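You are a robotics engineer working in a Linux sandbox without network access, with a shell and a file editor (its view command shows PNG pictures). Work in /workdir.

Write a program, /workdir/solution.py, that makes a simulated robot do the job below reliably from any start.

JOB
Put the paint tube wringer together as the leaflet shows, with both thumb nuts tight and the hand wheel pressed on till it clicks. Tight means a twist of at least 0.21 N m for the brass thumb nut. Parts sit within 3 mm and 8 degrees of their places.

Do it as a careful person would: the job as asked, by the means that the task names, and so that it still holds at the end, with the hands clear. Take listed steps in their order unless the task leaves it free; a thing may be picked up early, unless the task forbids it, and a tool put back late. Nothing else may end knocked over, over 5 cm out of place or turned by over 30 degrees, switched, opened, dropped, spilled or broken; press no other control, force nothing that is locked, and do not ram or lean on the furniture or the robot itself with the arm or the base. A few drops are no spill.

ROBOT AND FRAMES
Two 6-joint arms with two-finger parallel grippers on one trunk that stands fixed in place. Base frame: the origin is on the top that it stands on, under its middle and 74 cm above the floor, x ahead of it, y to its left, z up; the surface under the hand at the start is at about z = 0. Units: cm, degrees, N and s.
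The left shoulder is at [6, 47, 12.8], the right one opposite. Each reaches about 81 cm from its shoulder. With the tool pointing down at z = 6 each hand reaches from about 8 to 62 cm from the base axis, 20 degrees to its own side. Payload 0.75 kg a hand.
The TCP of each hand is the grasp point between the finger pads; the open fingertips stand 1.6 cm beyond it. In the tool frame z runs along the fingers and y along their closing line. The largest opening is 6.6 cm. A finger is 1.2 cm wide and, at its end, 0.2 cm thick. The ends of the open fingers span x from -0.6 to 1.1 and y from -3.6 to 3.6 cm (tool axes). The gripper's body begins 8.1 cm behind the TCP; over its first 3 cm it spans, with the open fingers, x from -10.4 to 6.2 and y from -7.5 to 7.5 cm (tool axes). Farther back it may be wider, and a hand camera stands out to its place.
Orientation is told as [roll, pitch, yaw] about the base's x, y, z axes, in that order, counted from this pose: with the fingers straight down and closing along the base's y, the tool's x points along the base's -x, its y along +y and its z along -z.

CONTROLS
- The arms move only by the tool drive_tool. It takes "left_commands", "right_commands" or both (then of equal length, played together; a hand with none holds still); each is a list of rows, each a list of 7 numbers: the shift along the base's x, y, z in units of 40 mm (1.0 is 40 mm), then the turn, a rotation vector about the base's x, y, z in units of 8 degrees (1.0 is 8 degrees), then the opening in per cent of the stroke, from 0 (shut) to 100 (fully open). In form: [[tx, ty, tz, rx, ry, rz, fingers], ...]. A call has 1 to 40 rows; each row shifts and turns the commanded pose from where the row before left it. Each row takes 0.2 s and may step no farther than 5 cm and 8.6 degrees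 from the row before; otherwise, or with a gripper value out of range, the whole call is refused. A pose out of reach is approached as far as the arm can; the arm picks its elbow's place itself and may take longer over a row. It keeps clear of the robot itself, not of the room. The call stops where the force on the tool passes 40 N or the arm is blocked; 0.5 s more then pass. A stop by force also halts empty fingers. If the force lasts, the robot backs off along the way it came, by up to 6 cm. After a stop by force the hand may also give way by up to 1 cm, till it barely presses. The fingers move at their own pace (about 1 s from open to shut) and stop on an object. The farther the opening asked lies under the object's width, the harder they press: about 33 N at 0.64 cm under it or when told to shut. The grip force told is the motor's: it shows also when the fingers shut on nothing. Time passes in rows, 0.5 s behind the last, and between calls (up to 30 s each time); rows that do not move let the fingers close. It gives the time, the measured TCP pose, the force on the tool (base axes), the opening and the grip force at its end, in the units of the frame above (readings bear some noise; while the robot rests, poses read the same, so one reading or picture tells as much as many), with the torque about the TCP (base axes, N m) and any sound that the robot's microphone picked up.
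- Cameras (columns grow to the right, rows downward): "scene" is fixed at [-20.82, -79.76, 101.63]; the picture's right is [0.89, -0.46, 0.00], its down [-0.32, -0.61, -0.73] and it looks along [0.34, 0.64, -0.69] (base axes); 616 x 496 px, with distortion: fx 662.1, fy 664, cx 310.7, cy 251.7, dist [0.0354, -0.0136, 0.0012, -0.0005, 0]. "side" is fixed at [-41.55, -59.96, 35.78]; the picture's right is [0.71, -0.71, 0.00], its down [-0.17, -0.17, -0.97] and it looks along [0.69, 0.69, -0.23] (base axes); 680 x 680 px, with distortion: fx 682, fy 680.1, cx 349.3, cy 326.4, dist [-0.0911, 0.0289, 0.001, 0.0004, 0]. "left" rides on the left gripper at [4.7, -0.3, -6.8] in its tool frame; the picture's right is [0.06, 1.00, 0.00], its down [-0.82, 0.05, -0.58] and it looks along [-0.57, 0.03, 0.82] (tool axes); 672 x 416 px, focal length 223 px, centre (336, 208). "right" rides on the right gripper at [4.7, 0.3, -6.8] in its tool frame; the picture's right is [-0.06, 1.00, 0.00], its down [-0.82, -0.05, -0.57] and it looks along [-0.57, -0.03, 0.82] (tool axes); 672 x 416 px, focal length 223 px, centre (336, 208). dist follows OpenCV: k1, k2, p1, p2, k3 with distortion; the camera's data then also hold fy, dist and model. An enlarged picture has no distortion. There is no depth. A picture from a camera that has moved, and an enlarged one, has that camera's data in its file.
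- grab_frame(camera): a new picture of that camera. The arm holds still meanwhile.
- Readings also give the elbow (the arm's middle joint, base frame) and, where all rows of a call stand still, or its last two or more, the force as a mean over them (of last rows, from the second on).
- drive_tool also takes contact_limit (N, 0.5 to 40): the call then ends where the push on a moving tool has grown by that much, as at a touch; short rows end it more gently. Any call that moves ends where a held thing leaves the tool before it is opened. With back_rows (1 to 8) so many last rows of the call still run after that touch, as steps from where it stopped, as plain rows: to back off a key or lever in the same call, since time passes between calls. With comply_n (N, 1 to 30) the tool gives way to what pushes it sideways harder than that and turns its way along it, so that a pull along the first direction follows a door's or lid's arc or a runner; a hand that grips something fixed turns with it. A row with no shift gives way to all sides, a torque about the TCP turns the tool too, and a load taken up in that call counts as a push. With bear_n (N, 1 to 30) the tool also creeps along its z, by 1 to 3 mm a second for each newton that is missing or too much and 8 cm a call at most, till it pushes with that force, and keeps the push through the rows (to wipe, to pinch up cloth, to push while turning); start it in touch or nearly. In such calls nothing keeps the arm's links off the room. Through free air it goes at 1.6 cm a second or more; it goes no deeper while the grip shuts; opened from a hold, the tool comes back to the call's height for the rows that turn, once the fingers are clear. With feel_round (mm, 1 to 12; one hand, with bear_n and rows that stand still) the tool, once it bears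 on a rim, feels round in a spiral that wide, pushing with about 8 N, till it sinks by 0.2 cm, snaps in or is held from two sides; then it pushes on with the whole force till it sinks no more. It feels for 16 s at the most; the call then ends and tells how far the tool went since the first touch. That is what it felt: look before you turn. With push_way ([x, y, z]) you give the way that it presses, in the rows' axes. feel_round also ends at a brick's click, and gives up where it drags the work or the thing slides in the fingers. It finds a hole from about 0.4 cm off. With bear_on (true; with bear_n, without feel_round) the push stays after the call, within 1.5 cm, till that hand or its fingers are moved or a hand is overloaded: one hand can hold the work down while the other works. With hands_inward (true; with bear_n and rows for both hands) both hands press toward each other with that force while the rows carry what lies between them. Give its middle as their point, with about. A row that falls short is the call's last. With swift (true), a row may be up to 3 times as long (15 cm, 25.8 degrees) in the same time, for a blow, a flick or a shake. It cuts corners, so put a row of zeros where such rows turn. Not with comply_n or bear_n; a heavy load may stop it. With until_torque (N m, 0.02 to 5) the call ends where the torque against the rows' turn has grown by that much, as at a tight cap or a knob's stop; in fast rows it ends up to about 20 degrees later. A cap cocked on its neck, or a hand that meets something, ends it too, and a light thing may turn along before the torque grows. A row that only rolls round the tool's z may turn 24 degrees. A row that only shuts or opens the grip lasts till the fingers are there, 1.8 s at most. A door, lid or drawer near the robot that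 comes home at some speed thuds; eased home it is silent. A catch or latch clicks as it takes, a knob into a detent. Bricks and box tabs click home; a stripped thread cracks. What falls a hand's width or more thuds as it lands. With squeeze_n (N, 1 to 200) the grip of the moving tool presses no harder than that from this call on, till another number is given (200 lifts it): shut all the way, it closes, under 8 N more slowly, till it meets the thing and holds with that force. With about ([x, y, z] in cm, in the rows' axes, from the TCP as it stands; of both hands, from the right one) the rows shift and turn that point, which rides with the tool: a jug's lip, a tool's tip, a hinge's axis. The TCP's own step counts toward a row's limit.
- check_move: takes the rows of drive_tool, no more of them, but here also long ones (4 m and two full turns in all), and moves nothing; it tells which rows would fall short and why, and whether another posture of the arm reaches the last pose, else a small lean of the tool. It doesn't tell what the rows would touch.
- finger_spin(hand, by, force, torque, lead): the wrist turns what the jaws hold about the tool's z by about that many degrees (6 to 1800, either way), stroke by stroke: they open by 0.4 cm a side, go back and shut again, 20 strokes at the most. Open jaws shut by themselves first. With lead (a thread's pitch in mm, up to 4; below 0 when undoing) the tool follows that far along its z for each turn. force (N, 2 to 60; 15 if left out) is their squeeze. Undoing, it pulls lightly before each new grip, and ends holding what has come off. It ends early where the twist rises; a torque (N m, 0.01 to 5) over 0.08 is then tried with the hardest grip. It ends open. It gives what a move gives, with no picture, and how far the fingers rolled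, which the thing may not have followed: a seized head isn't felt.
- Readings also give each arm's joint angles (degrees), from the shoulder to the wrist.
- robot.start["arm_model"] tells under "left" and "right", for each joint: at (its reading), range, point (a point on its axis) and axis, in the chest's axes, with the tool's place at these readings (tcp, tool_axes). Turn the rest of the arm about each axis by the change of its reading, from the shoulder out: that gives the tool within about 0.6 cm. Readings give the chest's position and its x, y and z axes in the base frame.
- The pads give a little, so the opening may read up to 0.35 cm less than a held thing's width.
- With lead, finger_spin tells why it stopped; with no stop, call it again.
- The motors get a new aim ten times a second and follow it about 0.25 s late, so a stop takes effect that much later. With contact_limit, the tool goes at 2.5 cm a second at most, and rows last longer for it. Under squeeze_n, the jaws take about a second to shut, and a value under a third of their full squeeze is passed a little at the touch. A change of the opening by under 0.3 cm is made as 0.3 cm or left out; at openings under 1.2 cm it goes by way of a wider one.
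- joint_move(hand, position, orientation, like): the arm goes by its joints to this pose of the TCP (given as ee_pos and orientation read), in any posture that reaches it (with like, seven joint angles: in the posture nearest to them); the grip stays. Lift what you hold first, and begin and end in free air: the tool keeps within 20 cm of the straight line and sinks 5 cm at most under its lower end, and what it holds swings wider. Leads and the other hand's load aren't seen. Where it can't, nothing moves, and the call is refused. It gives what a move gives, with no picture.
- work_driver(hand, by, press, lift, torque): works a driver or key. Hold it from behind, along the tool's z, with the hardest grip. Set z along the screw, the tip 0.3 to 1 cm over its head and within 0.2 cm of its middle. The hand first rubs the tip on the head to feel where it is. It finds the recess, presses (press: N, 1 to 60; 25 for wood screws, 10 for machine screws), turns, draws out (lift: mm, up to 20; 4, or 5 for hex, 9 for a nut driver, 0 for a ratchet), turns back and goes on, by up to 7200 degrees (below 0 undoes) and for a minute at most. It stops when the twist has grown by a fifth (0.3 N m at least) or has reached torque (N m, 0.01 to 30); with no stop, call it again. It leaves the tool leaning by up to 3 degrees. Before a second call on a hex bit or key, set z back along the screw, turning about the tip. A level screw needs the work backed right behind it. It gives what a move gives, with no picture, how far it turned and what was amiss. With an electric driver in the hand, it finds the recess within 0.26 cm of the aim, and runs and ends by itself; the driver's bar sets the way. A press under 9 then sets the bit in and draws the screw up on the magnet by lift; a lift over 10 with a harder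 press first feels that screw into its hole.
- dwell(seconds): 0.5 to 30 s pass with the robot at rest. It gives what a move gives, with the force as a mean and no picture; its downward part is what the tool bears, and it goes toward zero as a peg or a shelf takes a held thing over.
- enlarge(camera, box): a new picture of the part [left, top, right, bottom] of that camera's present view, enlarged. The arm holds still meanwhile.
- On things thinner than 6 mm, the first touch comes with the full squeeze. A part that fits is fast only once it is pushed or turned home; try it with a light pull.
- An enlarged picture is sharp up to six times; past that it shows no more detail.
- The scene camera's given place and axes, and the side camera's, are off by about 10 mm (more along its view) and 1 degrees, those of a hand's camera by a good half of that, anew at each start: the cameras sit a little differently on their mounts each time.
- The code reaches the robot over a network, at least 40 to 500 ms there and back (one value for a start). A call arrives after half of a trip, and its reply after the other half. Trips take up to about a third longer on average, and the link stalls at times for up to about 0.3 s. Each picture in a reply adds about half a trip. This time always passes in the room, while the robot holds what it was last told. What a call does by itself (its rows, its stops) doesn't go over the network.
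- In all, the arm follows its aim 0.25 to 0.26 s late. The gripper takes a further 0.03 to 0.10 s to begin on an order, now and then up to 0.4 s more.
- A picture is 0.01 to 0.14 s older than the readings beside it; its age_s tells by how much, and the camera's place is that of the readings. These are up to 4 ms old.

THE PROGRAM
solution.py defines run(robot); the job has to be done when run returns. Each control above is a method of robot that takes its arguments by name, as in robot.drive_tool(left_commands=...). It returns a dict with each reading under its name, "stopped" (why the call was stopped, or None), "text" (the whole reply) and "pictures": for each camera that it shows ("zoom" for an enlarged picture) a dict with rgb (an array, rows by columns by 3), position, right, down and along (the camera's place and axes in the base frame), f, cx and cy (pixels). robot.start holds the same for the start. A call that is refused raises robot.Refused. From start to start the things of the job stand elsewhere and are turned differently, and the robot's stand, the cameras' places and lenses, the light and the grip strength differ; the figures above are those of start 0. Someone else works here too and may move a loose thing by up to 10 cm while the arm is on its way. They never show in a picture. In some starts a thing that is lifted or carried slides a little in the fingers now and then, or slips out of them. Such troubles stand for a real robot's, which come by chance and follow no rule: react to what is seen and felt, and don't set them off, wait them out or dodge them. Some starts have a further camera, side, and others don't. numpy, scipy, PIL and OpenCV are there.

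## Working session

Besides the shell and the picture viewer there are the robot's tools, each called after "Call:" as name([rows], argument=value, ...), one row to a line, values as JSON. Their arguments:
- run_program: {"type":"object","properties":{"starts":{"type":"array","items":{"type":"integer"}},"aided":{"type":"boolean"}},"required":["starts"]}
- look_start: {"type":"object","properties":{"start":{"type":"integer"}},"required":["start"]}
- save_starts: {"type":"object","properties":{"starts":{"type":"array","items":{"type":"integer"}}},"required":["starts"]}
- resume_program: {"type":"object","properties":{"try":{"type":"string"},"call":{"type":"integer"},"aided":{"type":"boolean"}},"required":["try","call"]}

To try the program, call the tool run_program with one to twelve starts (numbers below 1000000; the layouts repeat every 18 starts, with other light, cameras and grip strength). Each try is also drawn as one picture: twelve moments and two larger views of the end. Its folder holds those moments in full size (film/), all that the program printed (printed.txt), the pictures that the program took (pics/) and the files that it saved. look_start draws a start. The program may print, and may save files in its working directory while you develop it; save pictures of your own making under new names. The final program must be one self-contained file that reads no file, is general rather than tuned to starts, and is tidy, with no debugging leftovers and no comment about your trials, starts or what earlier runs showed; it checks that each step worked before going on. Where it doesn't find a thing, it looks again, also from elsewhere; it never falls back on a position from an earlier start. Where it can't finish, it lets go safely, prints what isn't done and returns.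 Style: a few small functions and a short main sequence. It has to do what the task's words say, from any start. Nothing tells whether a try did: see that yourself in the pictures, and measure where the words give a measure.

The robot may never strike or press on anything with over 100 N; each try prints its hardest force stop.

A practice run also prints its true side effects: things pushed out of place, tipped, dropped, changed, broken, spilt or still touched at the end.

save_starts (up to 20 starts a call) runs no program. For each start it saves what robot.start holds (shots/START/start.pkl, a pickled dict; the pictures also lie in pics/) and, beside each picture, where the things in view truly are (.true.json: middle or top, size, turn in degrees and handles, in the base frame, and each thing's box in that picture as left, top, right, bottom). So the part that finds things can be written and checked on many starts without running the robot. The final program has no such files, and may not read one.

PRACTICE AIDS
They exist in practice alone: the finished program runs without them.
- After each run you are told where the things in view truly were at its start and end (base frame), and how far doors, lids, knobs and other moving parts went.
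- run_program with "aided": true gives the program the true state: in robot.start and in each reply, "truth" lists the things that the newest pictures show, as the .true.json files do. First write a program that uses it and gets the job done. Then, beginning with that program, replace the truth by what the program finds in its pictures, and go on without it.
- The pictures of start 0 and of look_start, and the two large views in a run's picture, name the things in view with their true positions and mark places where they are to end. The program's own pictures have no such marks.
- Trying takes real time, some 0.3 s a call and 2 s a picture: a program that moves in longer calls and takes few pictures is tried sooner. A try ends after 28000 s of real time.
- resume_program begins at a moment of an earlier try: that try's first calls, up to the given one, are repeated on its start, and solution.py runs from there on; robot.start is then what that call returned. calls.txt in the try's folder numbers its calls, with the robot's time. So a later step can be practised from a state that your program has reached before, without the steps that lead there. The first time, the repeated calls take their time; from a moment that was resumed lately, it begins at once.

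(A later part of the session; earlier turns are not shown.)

```bash
cd /workdir && ls && ls src dev && wc -l src/*.py && cat src/a_geo.py src/b_pic.py
```

```text
dev
pics
runs
shots
solution.py
src
start0
v
dev:
an1.py
an2.py
an3.py
arm0.py
base0.py
base1.py
bundle.py
c1.pkl
c1.py
c2.pkl
c2.py
c3.pkl
c3.py
c4.py
c5.py
c6.py
cfg.json
d12.py
dr.py
e1.py
f1.py
f2.py
f3.py
f4.py
f5.py
frame_fit.pkl
frame_fit2.pkl
g1.pkl
g1.py
g2.pkl
g2.py
geo.py
kin0.py
lg.sh
lib.py
mk.py
mont.py
ov.py
p1.pkl
p1.py
p2.pkl
p2.py
s1.py
s2.py
t.py
v1.pkl
v1.py
v2.py
v3.py
v4.py
viz.py
x1.py
x2.py
x3.py
x4.py
x5.py

src:
a_geo.py
b_pic.py
c_shapes.py
d_kin.py
e_cal.py
f_see.py
g_pick.py
h_fit.py
m_main.py
z_dev.py
  140 src/a_geo.py
  149 src/b_pic.py
  186 src/c_shapes.py
  170 src/d_kin.py
  153 src/e_cal.py
   87 src/f_see.py
  158 src/g_pick.py
   72 src/h_fit.py
   17 src/m_main.py
  224 src/z_dev.py
 1356 total
import collections
import copy
import dataclasses
import functools
import itertools

import cv2
import numpy as np
from scipy.optimize import least_squares
from scipy.spatial import ConvexHull
from scipy.spatial.transform import Rotation

X, Y, Z = np.eye(3)


# ---------------------------------------------------------------- poses

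def unit(v):
    return v / np.linalg.norm(v, axis=-1, keepdims=True)


def turn(axis, degrees):
    return Rotation.from_rotvec(np.radians(degrees) * np.asarray(axis, float)).as_matrix()


def rotvec(R):
    return Rotation.from_matrix(R).as_rotvec()


def pose(p=(0, 0, 0), R=np.eye(3)):
    T = np.eye(4)
    T[:3, :3], T[:3, 3] = R, p
    return T


def inv(T):
    return pose(-T[:3, :3].T @ T[:3, 3], T[:3, :3].T)


def apply(T, points):
    return np.asarray(points, float) @ T[:3, :3].T + T[:3, 3]


def twist(T):
    """A pose as six numbers: shift and rotation vector."""
    return np.r_[T[:3, 3], rotvec(T[:3, :3])]


def untwist(v):
    return pose(v[:3], Rotation.from_rotvec(v[3:]).as_matrix())


def between(a, b):
    """The angle between two directions, in degrees."""
    return np.degrees(np.arctan2(np.linalg.norm(np.cross(a, b)), a @ b))


def onto(a, b):
    """The least turn that takes direction a to direction b."""
    return turn(unit(np.cross(a, b) + 1e-12), between(a, b))


# ---------------------------------------------------------------- shapes

def box(x, y, z):
    return np.array([(a, b, c) for a in x for b in y for c in z], float)


def lathe(rings, at=(0, 0), sides=40):
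    """Corners of a convex round body about z, from (height, radius) pairs."""
    a = np.arange(sides) * 2 * np.pi / sides
    return np.vstack([np.c_[at[0] + r * np.cos(a), at[1] + r * np.sin(a), np.full(sides, z)] for z, r in rings])


class Shape:
    """A union of convex bodies, with points along its edges to compare with pictures."""

    def __init__(self, bodies, spacing, holes=(), plain=()):
        hulls = [ConvexHull(b) for b in [*bodies, *plain]]
        self.corners = np.vstack([h.points[h.vertices] for h in hulls])
        self.radius = np.linalg.norm(np.ptp(self.corners, axis=0)) / 2
        self.planes = [np.unique(h.equations.round(6), axis=0) for h in hulls]
        rows = [self.edge_points(h, spacing) for h in hulls[:len(bodies)]]
        rows = np.vstack(rows) if rows else np.zeros((0, 12))
        rows = rows[self.stands_out(rows)]
        for centre, radius, up in holes:
            a = np.linspace(0, 2 * np.pi, int(12 * radius / spacing) + 8, endpoint=False)
            out = np.c_[np.cos(a), np.sin(a), 0 * a]
            rows = np.vstack([rows, np.c_[centre + radius * out, np.cross(Z, out), np.tile(np.r_[0, 0, up, 0, 0, up], (len(a), 1))]])
        self.rows = rows
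        self.keep(slice(None))

    def keep(self, which):
        self.points, self.along, self.n1, self.n2 = np.split(self.rows[which], 4, axis=1)
        bend = (self.n1 * self.n2).sum(1)
        self.sharp = (bend < 0.915) | (bend > 0.999999)

    @staticmethod
    def edge_points(hull, spacing):
        rows, normals = [], hull.equations[:, :3]
        for i, (corners, beside) in enumerate(zip(hull.simplices, hull.neighbors)):
            for k, j in enumerate(beside):
                if j > i and normals[i] @ normals[j] < 0.9999:
                    a, b = hull.points[np.delete(corners, k)]
                    n = int(np.linalg.norm(b - a) / spacing + (0.618 * len(rows)) % 1) or int(len(rows) % 2 == 0)
                    t = (np.arange(n)[:, None] + 0.5) / max(n, 1)
                    rows.append(np.c_[a + t * (b - a), np.tile(np.r_[unit(b - a), normals[i], normals[j]], (n, 1))])
        return np.vstack(rows)

    def stands_out(self, rows):
        """Tells the edges of the union from those that are buried or lie flush with another body."""
        p, along, n1, n2 = np.split(rows, 4, axis=1)
        filled = 0
        for a in (np.arange(16) + 0.5) * np.pi / 8:
            filled = filled + self.inside(p + 0.01 * (np.cos(a) * n1 + np.sin(a) * np.cross(along, n1)))
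        covered = self.inside(p + 0.01 * unit(n1 + n2))
        return (filled < 16) & ((filled < 8) | (filled > 9) | (~covered & ((n1 * n2).sum(1) > 0.9)))

    def inside(self, points, margin=0.0):
        hit = np.zeros(len(points), bool)
        for planes in self.planes:
            hit |= (points @ planes[:, :3].T + planes[:, 3]).max(1) < margin
        return hit

    def hides(self, eye, points, margin=-0.015):
        """Which of the points this shape hides from the eye (all in its own axes)."""
        hidden = np.zeros(len(points), bool)
        for planes in self.planes:
            start = planes[:, :3] @ eye + planes[:, 3] - margin
            rate = (points - eye) @ planes[:, :3].T
            t = -start / np.where(abs(rate) < 1e-9, 1e-9, rate)
            hidden |= np.where(rate < 0, t, 0).max(1) < np.where(rate >= 0, t, 1).min(1).clip(max=1)
        return hidden

    def facing(self, eye):
        """Edge points that show from the eye if nothing is in the way, and which of them are outline."""
        a, b = ((eye - self.points) * self.n1).sum(1) > 0, ((eye - self.points) * self.n2).sum(1) > 0
        return (a != b) | (a & b & self.sharp), a != b


# ---------------------------------------------------------------- pictures

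class View:
    """One picture, the pose of its camera, and the (shape, pose) of things that may be in the way."""

    def __init__(self, picture, camera, cover=()):
        self.rgb, self.camera, self.eye, self.cover = np.ascontiguousarray(picture['rgb']), camera, camera[:3, 3], list(cover)
        self.f, self.centre = picture['f'], np.array([picture['cx'], picture['cy']]) - 0.5
        self.size = np.array(self.rgb.shape[1::-1])
        self.tone = np.sqrt(self.rgb.astype(np.float32) / np.float32(max(np.percentile(self.rgb[::4, ::4], 90), 60)) + 0.01)
        self.blurred = {}

    def smooth(self, sigma):
        if sigma not in self.blurred:
            self.blurred[sigma] = cv2.GaussianBlur(self.tone, (0, 0), sigma)
        return self.blurred[sigma]

    def project(self, points):
        c = (points - self.eye) @ self.camera[:3, :3]
        return self.centre + self.f * c[..., :2] / np.maximum(c[..., 2:], 0.3)

    def ray(self, pixel):
        d = (np.asarray(pixel, float) - self.centre) / self.f
        return unit(np.concatenate([d, np.ones_like(d[..., :1])], -1)) @ self.camera[:3, :3].T

    def shows(self, points):
        pixels = self.project(points)
        seen = ((pixels > 3) & (pixels < self.size - 4)).all(-1)
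        for shape, T in self.cover:
            seen[seen] = ~shape.hides(apply(inv(T), self.eye), apply(inv(T), points[seen]))
        return seen


def sample(image, pixels):
    return cv2.remap(image, pixels.astype(np.float32), None, cv2.INTER_LINEAR, borderMode=cv2.BORDER_REPLICATE)


def shown(view, shape, T, most=1400):
    """Indices of the shape's edge points that the view would show at pose T."""
    eye = apply(inv(T), view.eye)
    index = np.flatnonzero(shape.facing(eye)[0])
    if len(index) > most:
        index = index[np.linspace(0, len(index) - 1, most).astype(int)]
    index = index[view.shows(apply(T, shape.points[index]))]
    return index[~shape.hides(eye, shape.points[index])]


def trace(view, shape, T, index):
    """Pixels of edge points, the directions across the edges, and how far each moves across per twist of the shape."""
    p, C = shape.points[index], inv(view.camera) @ T
    c, uv = apply(C, p), view.project(apply(T, p))
    across = unit(view.project(apply(T, p + 0.01 * shape.along[index])) - uv + 1e-12)[:, ::-1] * [-1, 1]
    g = view.f / c[:, 2:] * np.c_[across, -(across * c[:, :2]).sum(1) / c[:, 2]] @ C[:3, :3]
    return uv, across, np.c_[g, np.cross(p, g)]


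def steps_across(view, uv, across, reach):
    """Offsets along each point's cross line, and the strength of the colour step there (zero off the peaks)."""
    stride = max(1.0, reach / 12)
    s = np.arange(-int(reach / stride) - 2, int(reach / stride) + 3) * stride
    image, along = view.smooth(round(0.7 * stride, 1)), across[:, ::-1] * [-1, 1]
    profile = sum(sample(image, (uv + side * stride * along)[:, None] + s[:, None] * across[:, None]) for side in (-2, 0, 2))
    g = np.linalg.norm(profile[:, 2:] - profile[:, :-2], axis=2) / 3
    a, b, c = g[:, :-2], g[:, 1:-1], g[:, 2:]
    peak = (b > a) & (b >= c)
    offset = s[2:-2] + stride * 0.5 * (a - c) / np.minimum(a - 2 * b + c, -1e-9) * peak
    return offset, peak * b ** 2 / (b ** 2 + 0.05 ** 2)


def agreement(view, shape, T):
    """The share of the shape's edges that the picture bears out at pose T: in all, and in the direction where it is least."""
    index = shown(view, shape, T)
    if len(index) < 12:
        return 0.0
    uv, across, _ = trace(view, shape, T, index)
    offset, strength = steps_across(view, uv, across, 3)
    met = (strength * np.exp(-0.5 * (offset / 1.2) ** 2)).max(1)
    least = np.linalg.eigvals(np.linalg.solve(across.T @ across + np.eye(2), (across.T * met) @ across)).real.min()
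    return float(met.mean() + least) / 2


def leeway(shift, degrees, axes=np.eye(3)):
    """How far a pose may be off along and about the given axes, as a covariance in the base frame."""
    both = np.kron(np.eye(2), axes)
    return both @ np.diag(np.r_[np.ones(3) * shift, np.ones(3) * np.radians(degrees)] ** 2) @ both.T


def fit(view, shape, T, doubt, reaches=(16, 8, 4, 2.5), base=None):
    """Moves pose T till the shape's edges lie on the picture's, and gives the agreement and the pose.
    What the picture leaves open stays near base, within the doubt."""
    base = T if base is None else base
    both = np.kron(np.eye(2), base[:3, :3])
    hold = both.T @ np.linalg.inv(doubt) @ both
    for reach in reaches:
        index = shown(view, shape, T)
        if len(index) < 12:
            return 0.0, T
        uv, across, _ = trace(view, shape, T, index)
        offset, strength = steps_across(view, uv, across, reach)
        for sigma in reach * np.array([0.6, 0.5, 0.4, 0.3, 0.3]):
            now, _, J = trace(view, shape, T, index)
            miss = offset - ((now - uv) * across).sum(1)[:, None]
            like = strength * np.exp(-0.5 * (miss / sigma) ** 2)
            share = 60 / len(index) / sigma ** 2 * like / (like.sum(1, keepdims=True) + 0.15)
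            T = T @ untwist(np.linalg.solve((J.T * share.sum(1)) @ J + hold, J.T @ (share * miss).sum(1) - hold @ twist(inv(base) @ T)))
    return agreement(view, shape, T), T


def edge_maps(view, scale):
    """For eight directions, how strong an edge lies near each pixel of the picture shrunk by scale."""
    image = cv2.GaussianBlur(cv2.resize(view.tone, None, fx=1 / scale, fy=1 / scale, interpolation=cv2.INTER_AREA), (0, 0), 0.6)
    gx, gy = cv2.Sobel(image, -1, 1, 0) / 4, cv2.Sobel(image, -1, 0, 1) / 4
    xx, yy, xy = (gx * gx).sum(2), (gy * gy).sum(2), (gx * gy).sum(2)
    power, maps = xx + yy + 1e-9, []
    for a in np.arange(8) * np.pi / 8:
        aligned = (xx * np.cos(a) ** 2 + yy * np.sin(a) ** 2 + xy * np.sin(2 * a)) / power
        strength = (power / (power + 0.1 ** 2) * aligned ** 4).astype(np.float32)
        maps.append(cv2.GaussianBlur(cv2.dilate(strength, np.ones((2, 2))), (0, 0), 0.9))
    return np.array(maps)


def rank(view, shape, guesses, doubt):
    """Slides each guessed pose over the picture as far as the doubt allows. Gives (score, pose), best first, and the grain in pixels."""
    per_cm = view.f / np.mean([np.linalg.norm(T[:3, 3] - view.eye) for T in guesses])
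    scale = max(1.0, per_cm * (2 * shape.radius) ** 0.7 / 36)
    n = int(np.linalg.eigvalsh(doubt[:3, :3])[-1] ** 0.5 * per_cm / scale / 1.5) + 1
    shifts, pad = (np.mgrid[-n:n + 1, -n:n + 1].reshape(2, -1).T * 1.5).round().astype(int), 2 * n + 2
    maps, ranked = np.pad(edge_maps(view, scale), ((0, 0), (pad, pad), (pad, pad))), []
    for T in guesses:
        index = shown(view, shape, T, most=140)
        if len(index) >= 20:
            uv, across, _ = trace(view, shape, T, index)
            u, v = ((uv + 0.5) / scale + 0.5).astype(int).T + pad
            k = (np.arctan2(across[:, 1], across[:, 0]) * 8 / np.pi).round().astype(int) % 8
            score = maps.take(np.ravel_multi_index((k, v, u), maps.shape) + (shifts @ [1, maps.shape[2]])[:, None]).sum(1) / (len(index) + 10)
            middle = apply(T, shape.points[index].mean(0))
            J = (view.project(middle + 0.01 * np.eye(3)) - view.project(middle)).T / 0.01
            slide = doubt[:3, :3] @ J.T @ np.linalg.solve(J @ doubt[:3, :3] @ J.T, scale * shifts[score.argmax()])
            ranked.append((score.max(), pose(slide) @ T))
    return sorted(ranked, key=lambda r: -r[0]), scale


def search(view, shape, guesses, doubt, keep=6):
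    """The agreement and the pose of the best fit that the guesses lead to."""
    ranked, scale = rank(view, shape, guesses, doubt)
    fits = [fit(view, shape, T, doubt, np.maximum(scale * np.array([4, 2.5, 1.5, 1, 0]), 2.5)) for _, T in ranked[:keep]]
    return max(fits, key=lambda r: r[0], default=(0.0, guesses[0]))
```

```bash
cd /workdir && cat src/c_shapes.py src/d_kin.py
```

```text
# ---------------------------------------------------------------- the wringer's shapes (cm)

BOARD_TOP, BASE_TOP, SLOT_FLOOR, POST_TOP, STUD_TOP = 0.6, 2.0, 5.2, 10.5, 12.3
SLOT_X, POST_Y, STUD_X, DOWEL_X = 1.95, 4.5, 1.5, -3.45


def frame_shape():
    """Its origin lies on the table, under the middle of its base."""
    rounding = [(0.38 * (1 - np.cos(a)), BASE_TOP - 0.38 * (1 - np.sin(a))) for a in np.radians(np.arange(0, 91, 22.5))] + [(0, BOARD_TOP)]
    bodies = [np.vstack([box((i - 6.42, 6.42 - i), (i - 7.51, 7.51 - i), (z - 1e-4,)) for i, z in rounding])]
    for s in (1, -1):
        y = s * POST_Y
        bodies.append(box((SLOT_X - 0.645, SLOT_X + 0.645), (y - 0.495, y + 0.495), (BASE_TOP, SLOT_FLOOR)))
        for e in (1, -1):
            bodies.append(np.vstack([box(SLOT_X + e * np.array([0.645, 2.19]), (y - 0.495, y + 0.495), (BASE_TOP, POST_TOP - 0.23)),
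                                     box(SLOT_X + e * np.array([0.83, 2.19]), (y - 0.41, y + 0.41), (POST_TOP,))]))
        bodies.append(lathe([(POST_TOP, 0.29), (STUD_TOP - 0.13, 0.29), (STUD_TOP - 0.01, 0.2)], (SLOT_X - s * STUD_X, y), 24))
        bodies.append(lathe([(BASE_TOP, 0.39), (3.07, 0.39), (3.38, 0.28)], (DOWEL_X, s * 1.6), 24))
    shape = Shape(bodies, 0.15)
    shape.keep(shape.points[:, 2] > BASE_TOP - 0.39)
    return shape


@functools.cache
def fingers_shape(width):
    """Both fingers at this opening, in the tool's axes. Only their ends have edges that are worth comparing."""
    def section(s, x, y, z):
        return box(x, s * (width / 2 + np.array(y)), (z,))
    ends = [np.vstack([section(s, (-0.145, 0.855), (0, 0.144), 1.6), section(s, (-1.8, 1.76), (0.46, 2.21), -3)]) for s in (1, -1)]
    roots = [np.vstack([section(s, (-1.5, 1.7), (0.35, 1.9), -2), section(s, (-2.6, 3), (0.2, 4), -6.5)]) for s in (1, -1)]
    shape = Shape(ends, 0.1, plain=roots)
    shape.keep(shape.points[:, 2] > -1.6)
    return shape


def block_shape():
    """The flanges run along x."""
    body = np.vstack([box((-0.6, 0.6), (-0.565, 0.565), (-0.6, 0.6)), box((-0.5, 0.5), (-0.565, 0.565), (-0.7, 0.7))])
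    flange = np.vstack([box((-1.05, 1.05), (0.565,), (-0.35, 0.35)), box((-1.05, 1.05), (0.645, 0.875), (-0.43, 0.43))])
    return Shape([body, flange, -flange], 0.05)


def nut_shape():
    bodies = [lathe([(-0.7, 0.99), (-0.3, 0.99)]), lathe([(-0.3, 1.32), (-0.2, 1.385), (0.6, 1.385), (0.7, 1.33)])]
    return Shape(bodies, 0.06, holes=[((0, 0, 0.7 * s), 0.32, s) for s in (1, -1)])


def wheel_shape():
    bodies, a = [lathe([(-1.5, 1.0), (0.2, 1.0)])], np.radians(np.r_[-15:16:5, 165:196:5])
    for b in a + np.arange(6)[:, None] * np.pi / 6:
        r = 2.32 + 0.074 * np.cos(12 * a)
        bodies.append(np.vstack([np.c_[(r - i) * np.cos(b), (r - i) * np.sin(b), 0 * b + z] for z, i in ((0.1, 0.19), (0.3, 0), (1.3, 0), (1.5, 0.19))]))
    return Shape(bodies, 0.08)


def roller_shape(stub):
    """It lies along y, the stub toward -y."""
    bodies = [lathe([(-3.3, 1.08), (-3.21, 1.24), (3.21, 1.24), (3.3, 1.08)]), lathe([(-3.9, 0.78), (3.9, 0.78)]), lathe([(-5.6, 0.6), (5.6, 0.6)])]
    bodies += stub * [lathe([(5.6, 0.39), (7.15, 0.39), (7.28, 0.3)])]
    return Shape([b @ turn(X, 90).T for b in bodies], 0.1)


def plate_shape():
    return Shape([box((-2.3, 2.3), (-5.7, 5.7), (-0.4, 0.4))], 0.1, holes=[((-s * STUD_X, s * POST_Y, 0.4 * u), 0.375, u) for s in (1, -1) for u in (1, -1)])


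def bed_shape():
    return Shape([box((-1.7, 1.7), (-2.8, 2.8), (-2.4, 2.4))], 0.1)


def leaflet_shape():
    """The printed face of the easel; its origin lies on the table, under the ridge."""
    return Shape([np.vstack([box((-9.65, -9.5), (-21, 21), (0,)), box((0, 0.15), (-21, 21), (26.5,))])], 0.5)


FRAME, LEAFLET = frame_shape(), leaflet_shape()


# ---------------------------------------------------------------- the parts

FINGERTIP, WIDEST = 1.6, 6.6
Grip = collections.namedtuple('Grip', 'pose width cost final')


def grips(across, width, depths, leans, final=(), middle=0 * Z):
    """Tool poses in a part's axes. The fingers close across one axis, lean about it, and reach some depth past the middle.
    With the final leans, the best first, the part can be fitted."""
    found = []
    for y, lean, depth in itertools.product((across, -across), leans, depths):
        z = turn(across, lean) @ -Z
        cost = depths.index(depth) + (abs(lean - final[0]) / 15 if lean in final else 0)
        found.append(Grip(pose(middle + (depth - FINGERTIP) * z, np.c_[np.cross(y, z), y, z]), width, cost, lean in final))
    return found


def spins(axis, count):
    return [turn(axis, 360 * k / count) for k in range(count)]


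@dataclasses.dataclass(eq=False)
class Kind:
    shape: Shape
    twins: list  # turns that leave it looking the same
    rests: list  # how it can lie on a flat top, the right way up first
    leans: list  # how else it may be found lying
    grips: list
    keys: list  # its points that first meet the frame
    entry: float  # how far short of its place they meet it
    play: float  # how closely they have to be lined up
    axis: np.ndarray = None  # set if its turn about this axis doesn't matter

    def height(self, R):
        return -(self.shape.corners @ R[2]).min()

    def headings(self, lies):
        """The given ways of lying at all headings that look different."""
        found = []
        for R in [H @ L for L in lies for H in spins(Z, 48 if self.shape.radius > 4 else 24)]:
            if not found or np.einsum('fij,tij->ft', found, R @ np.array(self.twins)).max() < 2.999:
                found.append(R)
        return found

    def align(self, R, to):
        """Orientation R, turned as little as will make the part look as it does at orientation to."""
        to = max((to @ S for S in self.twins), key=lambda W: (W * R).sum())
        return to if self.axis is None else onto(R @ self.axis, to @ self.axis) @ R


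UPRIGHT, ROUND, HALF = np.eye(3), range(-165, 181, 15), range(-75, 91, 15)
FLIPS = [UPRIGHT, turn(Z, 180), turn(X, 180), turn(Y, 180)]
ROLLER = dict(rests=[UPRIGHT], leans=[], grips=grips(X, 2.48, [0.6], range(-30, 31, 10), (0, -10, 10)),
              keys=[(0, -POST_Y, -0.6), (0, POST_Y, -0.6)], play=0.1, axis=Y)
BRASS_ROLLER = Kind(roller_shape(True), [UPRIGHT], entry=5.3, **ROLLER)
STEEL_ROLLER = Kind(roller_shape(False), spins(Z, 2), entry=2.7, **ROLLER)
BLOCK = dict(shape=block_shape(), twins=FLIPS, rests=[UPRIGHT, turn(X, 90), turn(Y, 90)], leans=[turn(X, 28), turn(Y, 28)],
             grips=grips(Y, 1.75, [0.4, 0.15], HALF, (0, -15, 15, -30, 30)) + grips(X, 2.1, [0.4, 0.15], HALF),
             keys=[(-1, 0, -0.7), (1, 0, -0.7)], play=0.1)
SPACER_BLOCK, PRESSURE_BLOCK = Kind(entry=4.1, **BLOCK), Kind(entry=1.5, **BLOCK)
PLATE = Kind(plate_shape(), spins(Z, 2), [UPRIGHT, turn(Y, 90), turn(Y, 180)], [],
             grips(X, 4.6, [0.4, 0.1], range(-30, 31, 10), (0, -10, 10)) + grips(X, 4.6, [0.1], [180]),
             keys=[(-STUD_X, POST_Y, -0.4), (STUD_X, -POST_Y, -0.4)], entry=1.8, play=0.05)
NUT = Kind(nut_shape(), spins(Z, 24), [UPRIGHT, turn(X, 90), turn(X, 180)], [turn(X, 20), turn(X, 52)],
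           grips(X, 2.77, [0.55, 0.3], ROUND, (0,), 0.2 * Z), keys=[(0, 0, -0.7)], entry=1.0, play=0.035, axis=Z)
BED = Kind(bed_shape(), spins(Z, 2), [UPRIGHT, turn(X, 90), turn(Y, 90)], [],
           grips(Y, 5.6, [0], range(-30, 31, 15), (0, -15, 15), 0.9 * Z) + grips(X, 3.4, [0], range(-30, 31, 15), (), 0.9 * Z),
           keys=[(0, -1.6, -2.4), (0, 1.6, -2.4)], entry=1.4, play=0.05)
WHEEL = Kind(wheel_shape(), spins(Z, 12), [UPRIGHT, turn(X, 90) @ turn(Z, 15), turn(X, 180)], [turn(X, 53), turn(X, 53) @ turn(Z, 15)],
             [g._replace(pose=pose(R=turn(Z, 15)) @ g.pose) for g in grips(X, 4.7, [0.5], ROUND, (-45,), 0.8 * Z)],
             keys=[(0, 0, -1.5)], entry=1.7, play=0.04, axis=Z)


@dataclasses.dataclass(eq=False)
class Part:
    name: str
    kind: Kind
    place: np.ndarray  # where it belongs, in the frame's axes
    tint: tuple = ((0.9, 0.85), (1.22, 9))  # the least and the most of red over green, and of green over blue
    hand: str = 'left'  # which hand fits it
    pose: np.ndarray = None  # where it was last seen lying
    fitted: bool = False

    def looks_right(self, view, T):
        """Whether most of the part would be in view at T, and its colour shows there."""
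        points = apply(T, 0.7 * self.kind.shape.points[::5])
        seen = view.shows(points)
        if seen.mean() < 0.55:
            return False
        colour = sample(view.tone, view.project(points[seen])[None])[0].mean(0)
        return (colour[:2] / colour[1:] > self.tint[0]).all() and (colour[:2] / colour[1:] < self.tint[1]).all()


def leaflet_steps():
    """The parts in the leaflet's order."""
    def in_slot(height, y=0.0):
        return pose([SLOT_X, y, SLOT_FLOOR + height])
    sides = (-POST_Y, POST_Y)
    return [Part('brass roller', BRASS_ROLLER, in_slot(0.6), ((0.9, 1.11), (1.22, 9))),
            *[Part('white spacer block', SPACER_BLOCK, in_slot(1.9, y)) for y in sides],
            Part('steel roller', STEEL_ROLLER, in_slot(3.2), ((0.9, 0.85), (1.22, 1.11))),
            *[Part('red pressure block', PRESSURE_BLOCK, in_slot(4.5, y), ((1.22, 0.85), (9, 9))) for y in sides],
            Part('bridge plate', PLATE, pose([SLOT_X, 0, POST_TOP + 0.4])),
            *[Part('thumb nut', NUT, pose([SLOT_X - np.sign(y) * STUD_X, y, POST_TOP + 1.5])) for y in sides],
            Part('tube bed', BED, pose([DOWEL_X, 0, BASE_TOP + 2.4])),
            Part('hand wheel', WHEEL, in_slot(0.6, -7.1) @ pose(R=turn(X, 90) @ turn(Z, -15)), hand='right')]


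# ---------------------------------------------------------------- the arms

UPPER_ARM, FOREARM, WRIST, REACH = 30.594, 30.0, 20.0, 59.6
FLANGE = np.array([[0, 0, 1.0], [0, 1, 0], [-1, 0, 0]])
LOWEST, HIGHEST = np.radians([[-170, -160, -5, -120, 12, -168], [170, -12, 160, 120, 121, 168]])
LAG = np.radians([0.19, 1.12, 0.55, 0.21, 0.31, 0.2])  # how far friction holds each joint back from its aim
FOCAL, PICTURE, CRUISE = 223, np.array([672, 416]), 19.0


class Mishap(Exception):
    """A step didn't work; the part has to be looked for and taken again."""


def about(axis, angle):
    R, c, s = np.eye(3), np.cos(angle), np.sin(angle)
    i, j = (axis + 1) % 3, (axis + 2) % 3
    R[i, i], R[i, j], R[j, i], R[j, j] = c, -s, s, c
    return R


def downward(yaw=0.0, pitch=0.0, roll=0.0):
    return turn(Z, yaw) @ turn(Y, pitch) @ turn(X, roll) @ np.diag([-1.0, 1, -1])


def backed(T, distance):
    return T @ pose(-distance * Z)


def forward(shoulder, q):
    A = about(2, q[0]) @ about(1, q[1])
    B = A @ about(1, q[2])
    C = B @ about(0, q[3]) @ about(1, q[4]) @ about(0, q[5])
    return pose(shoulder + UPPER_ARM * A[:, 0] + FOREARM * B[:, 0] + WRIST * C[:, 0], C @ FLANGE)


def joints(shoulder, T):
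    w = backed(T, WRIST)[:3, 3] - shoulder
    d = np.linalg.norm(w)
    lift = np.arcsin(w[2] / d) + np.arccos(np.clip((UPPER_ARM ** 2 + d * d - FOREARM ** 2) / (2 * UPPER_ARM * d), -1, 1))
    bend = np.arccos(np.clip((d * d - UPPER_ARM ** 2 - FOREARM ** 2) / (2 * UPPER_ARM * FOREARM), -1, 1))
    swing = np.arctan2(w[1], w[0])
    M = (about(2, swing) @ about(1, bend - lift)).T @ T[:3, :3] @ FLANGE.T
    return np.array([swing, -lift, bend, np.arctan2(M[1, 0], -M[2, 0]), np.arccos(np.clip(M[0, 0], -1, 1)), np.arctan2(M[0, 1], M[0, 2])])


class Hand:
    """One arm with its gripper and camera. q is the joints as read, q + offsets as they truly are, q + slack as last ordered."""

    def __init__(self, robot, name, side):
        self.robot, self.name, self.side, self.shoulder = robot, name, side, np.array([6, 47 * side, 12.8])
        self.offsets, self.slack, self.opening = np.zeros(6), np.zeros(6), WIDEST
        self.part = self.held = self.grip = None  # what it holds, that part's pose in the tool's axes, and the grip as planned
        self.read(robot.start)
        camera = robot.start['pictures'][name]
        axes = Rotation.from_matrix(np.c_[camera['right'], camera['down'], camera['along']]).as_matrix()
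        self.mount = inv(self.tool) @ pose(camera['position'], axes)

    def read(self, reply):
        roll, pitch, yaw = reply[self.name + '_orientation']
        self.q = joints(self.shoulder, pose(reply[self.name + '_ee_pos'], downward(yaw, pitch, roll)))
        self.width, self.reply = reply[self.name + '_width'], reply

    def at(self, q):
        return forward(self.shoulder, q + self.offsets)

    @property
    def tool(self):
        return self.at(self.q)

    def solve(self, T):
        """The joint readings for pose T, or for the nearest pose at that height if T is too far."""
        w = backed(T, WRIST)[:3, 3] - self.shoulder
        short = min(0, np.sqrt(max(REACH ** 2 - w[2] ** 2, 1)) / np.hypot(*w[:2]) - 1)
        return joints(self.shoulder, pose(short * w * [1, 1, 0]) @ T) - self.offsets

    def reaches(self, T):
        q = self.solve(T)
        return np.linalg.norm(backed(T, WRIST)[:3, 3] - self.shoulder) < REACH - 0.8 and (q > LOWEST + 0.1).all() and (q < HIGHEST - 0.1).all()

    def play(self, rows, **options):
        for i in range(0, len(rows), 40):
            commands = [[*map(float, row), min(100.0, 100 * self.opening / WIDEST)] for row in rows[i:i + 40]]
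            self.read(self.robot.drive_tool(**{self.name + '_commands': commands}, **options))
            if self.reply['stopped']:
                break

    def drive(self, aims, **options):
        """Orders the joints through these aims, a row or more for each."""
        rows, last = [], self.q + self.slack
        for aim in aims:
            A, B = forward(self.shoulder, last), forward(self.shoulder, aim)
            step = np.r_[(B[:3, 3] - A[:3, 3]) / 4, np.degrees(rotvec(B[:3, :3] @ A[:3, :3].T)) / 8].round(7)
            n = int(max(np.linalg.norm(step[:3]) / 1.2, np.linalg.norm(step[3:]) / 1.05)) + 1
            rows, last = rows + [step / n] * n, aim
        self.play(rows, **options)
        self.slack = 0 * LAG if self.reply['stopped'] else last - self.q
        if self.part and self.width < self.grip.width / 2:
            raise Mishap('it left the fingers')

    def move(self, *poses, pace=3.5, free=True):
        """Goes straight from pose to pose, each joint's aim ahead by its lag. free says that nothing will be touched."""
        aims, last, slack = [], self.q, self.slack.clip(-LAG, LAG)
        for T in poses:
            start, goal = last, self.solve(T)
            a, b = self.at(start)[:3, 3], self.at(goal)[:3, 3]
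            n = int(max(np.linalg.norm(b - a) / pace, abs(goal - start)[3:].max() / np.radians(7))) + 1
            for t in np.r_[1:n, n - 0.5, n - 0.15, n] / n:
                q = self.solve(pose(a + t * (b - a), self.at(start + t * (goal - start))[:3, :3]))
                slack, last = (slack + 4 * (q - last)).clip(-LAG, LAG), q
                aims.append(q + slack)
        self.drive(aims)
        if self.reply['stopped']:
            raise Mishap('the arm was stopped: ' + str(self.reply['stopped']))
        if free:
            self.slack = np.where(abs(slack) < LAG, self.slack.clip(-LAG, LAG), slack)

    def travel(self, T):
        """Goes to T; unless it is close by, up and over everything."""
        def above(P):
            return pose(Z * max(0, CRUISE - P[2, 3])) @ P
        step = twist(inv(self.tool) @ T)
        near = np.linalg.norm(step[:3]) < 3 and np.linalg.norm(step[3:]) < 0.3
        self.move(*([] if near else [above(self.tool), above(T)]), T)

    def bear(self, way, distance, force, **options):
        """Creeps straight along way, about so far, or till it presses with that force."""
        start = self.q
        self.play([np.zeros(6)] * int(np.clip(distance / 0.25, 2, 40)), bear_n=force, push_way=[*map(float, way)], **options)
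        self.slack = 0 * LAG if self.reply['stopped'] else (self.slack + 4 * (self.q - start)).clip(-LAG, LAG)

    def set_fingers(self, opening):
        self.opening = opening
        self.play([np.zeros(6)])

    def let_go(self, opening):
        self.part = None
        self.set_fingers(opening)

    def rates(self, points):
        """How points in the tool's axes move with each joint."""
        return np.array([apply(self.at(self.q + 1e-5 * e), points) - apply(self.tool, points) for e in np.eye(6)]) / 1e-5

    def nudge(self, points, goals, way, play):
        """Lines points in the tool's axes up with their goals, seen along way. Friction holds the arm while its light joints are tapped."""
        def miss():
            return ((goals - apply(self.tool, points)) @ flat).ravel()
        flat, light = np.eye(3) - np.outer(way, way), np.array([1, 0, 0, 0, 1, 1])
        boost, before, rest = np.zeros(6), np.zeros(6), self.q
        for n in range(10):
            if np.linalg.norm(miss().reshape(-1, 3), axis=1).max() < play + 0.008 * n:
                break
            J, start = (self.rates(points) @ flat).reshape(6, -1).T * light, np.where(light, self.q, rest)
            step = np.linalg.solve(J.T @ J + 0.3 * np.eye(6), J.T @ miss())
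            step *= abs(step) * np.linalg.norm(J, axis=0) / len(points) ** 0.5 > 0.45 * play
            boost *= step * before > 0
            tap = start + step + np.sign(step) * LAG * (0.9 + boost)
            self.drive([tap, tap, start + step / 2])
            boost, before = np.where((self.q - start) * np.sign(step) < 0.3 * abs(step), boost + 0.3, boost / 2), step
            self.slack += 0.5 * light * (self.q - start - step)  # a joint that strays shows where its aim truly lies

    def look(self, point, radius, cover=()):
        """A picture round a point, wide enough for a ball of that radius."""
        camera = self.tool @ self.mount
        c = apply(inv(camera), point)
        half = PICTURE / 2 * np.clip(FOCAL * radius * np.linalg.norm(c) / c[2] ** 2 / (PICTURE[1] / 2), 1 / 6, 1)
        middle = np.clip(PICTURE / 2 + FOCAL * c[:2] / max(c[2], 1), half, PICTURE - half)
        reply = self.robot.enlarge(camera=self.name, box=[round(v) for v in (*(middle - half), *(middle + half))])
        return View(reply['pictures']['zoom'], camera, [(fingers_shape(round(self.width, 1)), self.tool), *cover])
```

```bash
cd /workdir && cat src/e_cal.py src/f_see.py
```

```text
# ---------------------------------------------------------------- the bench

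@functools.cache
def hand_points(opening):
    """Points over the hand's skin in the tool's axes, and how much room each should have."""
    def skin(x, y, z, step):
        return box(*[np.linspace(a, b, int((b - a) / step) + 2) for a, b in (x, y, z)])
    depth = np.array([0, 0.4, 0.9, 1.6, 2.4, 3.4, 4.6, 6, 7.5])
    sections = [box(np.array([-1, 0, 1]) * min(0.6 + 0.32 * d, 2.6), s * (opening / 2 + np.array([0.08 * d, 0.2 + 0.44 * d])), (FINGERTIP - d,))
                for d in depth for s in (1, -1)]
    body = np.vstack([skin((-2.6, 2.6), (-7.5, 7.5), (-10.3, -7.6), 1.5), skin((3, 6.2), (-1, 1), (-8.6, -6.7), 1.5),
                      skin((-11, -4), (-2.6, 2.6), (-13.7, -9.6), 2), skin((-3.5, 3.5), (-3.5, 3.5), (-23, -11), 4)])
    return np.vstack(sections + [body]), np.r_[np.repeat(0.25 + 0.12 * depth, 12), np.full(len(body), 2.0)]


class Bench:
    """The robot's hands and what is known of the things before them."""

    def __init__(self, robot):
        self.hands = {'left': Hand(robot, 'left', 1), 'right': Hand(robot, 'right', -1)}
        self.parts, self.frame, self.leaflet = leaflet_steps(), None, None

    def known(self, but=None):
        return [(p, self.frame @ p.place if p.fitted else p.pose) for p in self.parts if p is not but and (p.fitted or p.pose is not None)]

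    def cover(self, but=None):
        return [(p.kind.shape, T) for p, T in self.known(but)] + [(FRAME, self.frame), (LEAFLET, self.leaflet)]

    def floor(self, point):
        """The height of the flat top under a point."""
        x, y, _ = apply(inv(self.frame), point)
        return BASE_TOP if abs(x) < 6.4 and abs(y) < 7.5 else BOARD_TOP if abs(x - 4) < 12 and abs(y) < 31 else 0.0

    def lying(self, kind, point, R):
        return pose([point[0], point[1], self.floor(point) + kind.height(R)], R)

    def obstacles(self, but=None):
        """Boxes, as the poses of their middles and half their sizes. The table and the board come first."""
        F = self.frame
        boxes = [(pose(-5 * Z), (200, 200, 5)), (F @ pose([4, 0, 0]), (12, 31, BOARD_TOP)),
                 (F, (6.5, 7.5, BASE_TOP)), (F @ pose([DOWEL_X, 0, 0]), (0.4, 2, 3.4)), (F @ pose([10, -24, 0]), (0.6, 0.6, 2.6)),
                 *[(F @ pose([SLOT_X, y, 0]), (2.2, 0.6, STUD_TOP)) for y in (-POST_Y, POST_Y)],
                 (self.leaflet @ pose([-4.6, 0, 13.2], turn(Y, 20)), (0.5, 21.5, 14.5)),
                 *[(pose(R=turn(Z, a)), (4.9, 2.9, 5.5)) for a in (0, 60, 120)], (pose([-1, 0, 0]), (4, 3.3, 40)),
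                 *[(pose(hand.shoulder), (8, 8, 13)) for hand in self.hands.values()],
                 *[(T, abs(p.kind.shape.corners).max(0)) for p, T in self.known(but)]]
        return np.array([inv(T) for T, _ in boxes]), np.array([half for _, half in boxes])


def distances(points, obstacles):
    """How far each point is from the nearest of the obstacles."""
    into, half = obstacles
    outside = abs(points @ into[:, :3, :3].transpose(0, 2, 1) + into[:, None, :3, 3]) - half[:, None]
    return (np.linalg.norm(outside.clip(0), axis=2) + outside.max(2).clip(max=0)).min(0)


# ---------------------------------------------------------------- getting to know the robot

def station(hand, y=32, x=26):
    return pose([x, y * hand.side, 31], downward(-90 * hand.side))


def find_fingers(view, shape, tool):
    """The pose at which the dark fingers really show, given the pose at which they should."""
    image, best = np.log(view.smooth(1.4).mean(2)), (-9, tool)
    shifts = np.mgrid[-72:73:2, -72:73:2].reshape(2, -1).T
    for stretch in np.arange(-0.24, 0.24, 0.011):
        T = pose(stretch * (tool[:3, 3] - view.eye)) @ tool
        index = shown(view, shape, T)
        index = index[shape.facing(apply(inv(T), view.eye))[1][index] & (shape.points[index, 2] > 0.2)]
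        uv, across, _ = trace(view, shape, T, index)
        outward = view.project(apply(T, (shape.points + 0.01 * (shape.n1 + shape.n2))[index])) - uv
        across *= 3 * np.sign((outward * across).sum(1, keepdims=True))
        score = (sample(image, uv + across + shifts[:, None]) - sample(image, uv - across + shifts[:, None])).clip(-0.3, 0.3).mean(1)
        if score.max() > best[0]:
            depth = (T[:3, 3] - view.eye) @ view.camera[:3, 2] + 1
            best = score.max(), pose(view.camera[:3, :2] @ shifts[score.argmax()] * depth / view.f) @ T
    return fit(view, shape, best[1], leeway(1, 0.4), (10, 6, 4, 3), tool)


def learn_mount(hand):
    """Sees where the camera sits, by the fingers in its picture."""
    for y in (32, 24, 38):
        hand.travel(station(hand, y))
        view = hand.look(apply(hand.tool, Z), 4.2)
        view.cover = []
        agrees, T = find_fingers(view, fingers_shape(round(hand.width, 2)), hand.tool)
        if agrees > 0.7:
            hand.mount = inv(T) @ view.camera
            return
    raise Mishap(f'the {hand.name} camera does not show the fingers clearly')


def find_frame(bench):
    hand = bench.hands['left']
    for y in (32, 18, 4, 40):
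        hand.travel(station(hand, y))
        view = hand.look(apply(hand.tool, [-20, 0, 31]), 22)
        guesses = [pose([x, y - d, 0], R) for x in range(12, 45, 8) for d in range(4, 45, 8) for R in spins(Z, 36)]
        agrees, T = search(view, FRAME, guesses, leeway((5.5, 5.5, 1.5), (3, 3, 8)), keep=10)
        if agrees > 0.5:
            bench.frame = pose([*T[:2, 3], 0], onto(T[:3, 2], Z) @ T[:3, :3])
            return
    raise Mishap('the frame is not to be seen')


def learn_joints(bench, sightings):
    """Finds the joints' offsets and the frame's pose from (hand, its joints, its tool's pose in the frame's axes)."""
    def take(v):
        bench.frame = pose([v[0], v[1], 0], about(2, v[2]))
        bench.hands['left'].offsets, bench.hands['right'].offsets = v[3:9], v[9:]
        misses = [twist(inv(hand.at(q)) @ bench.frame @ T) / np.repeat([0.1, 0.004], 3) for hand, q, T in sightings]
        return np.concatenate([*misses, v[3:] / 0.03])
    take(least_squares(take, np.r_[bench.frame[:2, 3], rotvec(bench.frame[:3, :3])[2], np.zeros(12)], loss='soft_l1', f_scale=2).x)


def calibrate(bench):
    """Looks at the frame from several sides with each hand, and so learns how the joints' readings are off."""
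    for hand in bench.hands.values():
        learn_mount(hand)
    find_frame(bench)
    sightings = []
    for hand, yaws in zip(bench.hands.values(), [(-90, -10, 60, -150, -50, 25), (90, 20, 140, 55, 115)]):
        seen = len(sightings)
        for yaw in yaws:
            aside = turn(Z, yaw) @ [-3, 0, 0] if hand.side > 0 else [-4, -11, 0]
            hand.travel(pose(bench.frame[:3, 3] + aside + [0, 0, CRUISE], downward(yaw)))
            view = hand.look(apply(bench.frame, 3 * Z), 12)
            guesses = [bench.frame @ pose(z * Z, turn(Z, a)) for a in range(-8, 9, 4) for z in (-1.5, 0, 1.5)]
            agrees, T = search(view, FRAME, guesses, leeway((4, 4, 1.5), 4))
            if agrees > 0.62:
                sightings.append((hand, hand.q, inv(T) @ hand.tool))
                learn_joints(bench, sightings)
            if len(sightings) - seen == (4 if hand.side > 0 else 3):
                break
        if len(sightings) - seen < 2:
            raise Mishap(f'the {hand.name} camera does not show the frame clearly')
        hand.travel(station(hand))


def find_leaflet(bench):
    """Finds the leaflet's easel, to keep clear of it. Unseen, it is taken to stand right behind the board."""
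    hand = bench.hands['right']
    for y in (-6, -14):
        hand.travel(pose([22, y, 24], downward()))
        view = hand.look(apply(hand.tool, Z), 99)
        guesses = [bench.frame @ pose([x, d, 0], turn(Z, a)) for x in range(26, 39, 3) for d in range(-18, 13, 5) for a in range(-12, 13, 4)]
        agrees, bench.leaflet = search(view, LEAFLET, guesses, leeway((2.5, 3, 0.3), (0.5, 0.5, 3)))
        if agrees > 0.45:
            return
    bench.leaflet = bench.frame @ pose([27, -5, 0])


# ---------------------------------------------------------------- finding the parts

FLAT, LEANING = leeway((1, 1, 0.35), (1.5, 1.5, 10)), leeway((1, 1, 0.4), 14)


def widened(doubt, distance):
    return doubt + np.diag([distance ** 2, distance ** 2, 0, 0, 0, 0])


def could_lie(bench, view, part, T):
    """Whether what shows at T could be the part, and is not inside something else."""
    into, half = bench.obstacles(part)
    return distances(T[None, :3, 3], (into[2:], half[2:]))[0] > 0.3 and part.looks_right(view, T)


def spots(bench, view, part, lies):
    """Places where a wide view seems to show the part, the likeliest first."""
    kind, bare = part.kind, copy.copy(view)
    bare.cover = []
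    grid = box(range(1, 56, 7), range(-42, 43, 7), (1,))
    guesses = [bench.lying(kind, p, R) for p in grid[bare.shows(grid)] for R in kind.headings(lies)]
    ranked, scale = rank(bare, kind.shape, guesses, widened(FLAT, 4))
    chosen = []
    for _, T in ranked[:300]:
        if len(chosen) < 8 and all(np.linalg.norm(T[:3, 3] - C[:3, 3]) > 2 for C in chosen) and could_lie(bench, view, part, T):
            chosen.append(T)
    fits = sorted((fit(view, kind.shape, T, FLAT, (4 * scale, 3, 2.5)) for T in chosen), key=lambda r: -r[0])
    return [T[:3, 3] for agrees, T in fits if agrees > 0.35 and could_lie(bench, view, part, T)][:3]


def inspect(bench, hand, part, spot, reach=1.2, least=0.46):
    """Looks closely at a spot. If the part lies there, however it may be turned, its pose is noted."""
    kind = part.kind
    view = hand.look(spot, kind.shape.radius + reach, bench.cover(part))
    found = [search(view, kind.shape, [bench.lying(kind, spot, R) for R in kind.headings(lies)], widened(doubt, reach))
             for lies, doubt in ((kind.rests, FLAT), (kind.leans + kind.rests[:1], LEANING))]
    agrees, T = found[found[1][0] > found[0][0] + 0.03]
    part.pose = T if agrees > least and could_lie(bench, view, part, T) else None
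    return part.pose is not None


def survey(bench, parts):
    """Looks over the table, from more and more places, till these parts are found."""
    left, right = bench.hands.values()
    first = [(left, 32, 26), (right, 14, 26), (right, 30, 30), (left, 14, 22)]
    again = [(hand, y, x) for y, x in ((22, 38), (20, 18), (6, 30), (36, 22)) for hand in (right, left)]
    for n, (hand, y, x) in enumerate(first + again):
        missing = sorted((part for part in parts if part.pose is None), key=lambda part: -part.kind.shape.radius)
        if not missing:
            return
        visit(bench, hand, station(hand, y, x))
        view = hand.look(apply(hand.tool, [-6, 0, 31]), 18)
        for part in missing:
            view.cover[1:] = bench.cover(part)
            lies = part.kind.rests[:1] + part.kind.leans[:1] if n < len(first) else part.kind.rests + part.kind.leans
            any(inspect(bench, hand, part, spot, least=0.58 - 0.008 * n) for spot in spots(bench, view, part, lies))


def see_held(bench, hand):
    """Sees how the part sits in the fingers, and gives how far that is from where it was thought to be."""
    kind, tool, before = hand.part.kind, hand.tool, hand.held
    view = hand.look(apply(tool, before[:3, 3]), kind.shape.radius + 0.6, bench.cover())
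    doubt = leeway((0.5, 0.15, 0.5), (2, 8, 2 if kind.axis is None else 6), tool[:3, :3])
    for sizes in ([0], [0, -1, 1], [0, -1, 1, -2, 2, -3, 3]):
        guesses = [tool @ pose(before[:3, 3] + [0, 0, 0.3 * z], turn(Y, 10 * a) @ before[:3, :3]) for z in sizes for a in sizes]
        agrees, T = search(view, kind.shape, guesses, doubt * (1 + max(sizes)))
        if agrees > 0.58:
            break
    if agrees < 0.4:
        raise Mishap('it does not show in the fingers')
    hand.held = inv(tool) @ T
    return np.linalg.norm(apply(hand.held, kind.keys) - apply(before, kind.keys), axis=1).max()


def see_frame(bench, hand):
    """Sees where the frame stands from this hand."""
    cover = [(p.kind.shape, T) for p, T in bench.known()] + ([(hand.part.kind.shape, hand.tool @ hand.held)] if hand.part else [])
    view = hand.look(apply(bench.frame, [SLOT_X, 0, 6]), 9, cover)
    agrees, T = search(view, FRAME, [bench.frame], leeway((0.8, 0.8, 0.3), 1))
    if agrees < 0.5:
        guesses = [bench.frame @ pose([x, y, 0], turn(Z, a)) for x in (-6, 0, 6) for y in (-6, 0, 6) for a in range(-30, 31, 5)]
        agrees, T = search(view, FRAME, guesses, leeway((4, 4, 0.3), (1, 1, 4)))
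    if agrees < 0.45:
        raise Mishap('the frame does not show where it stood')
    bench.frame = T
```

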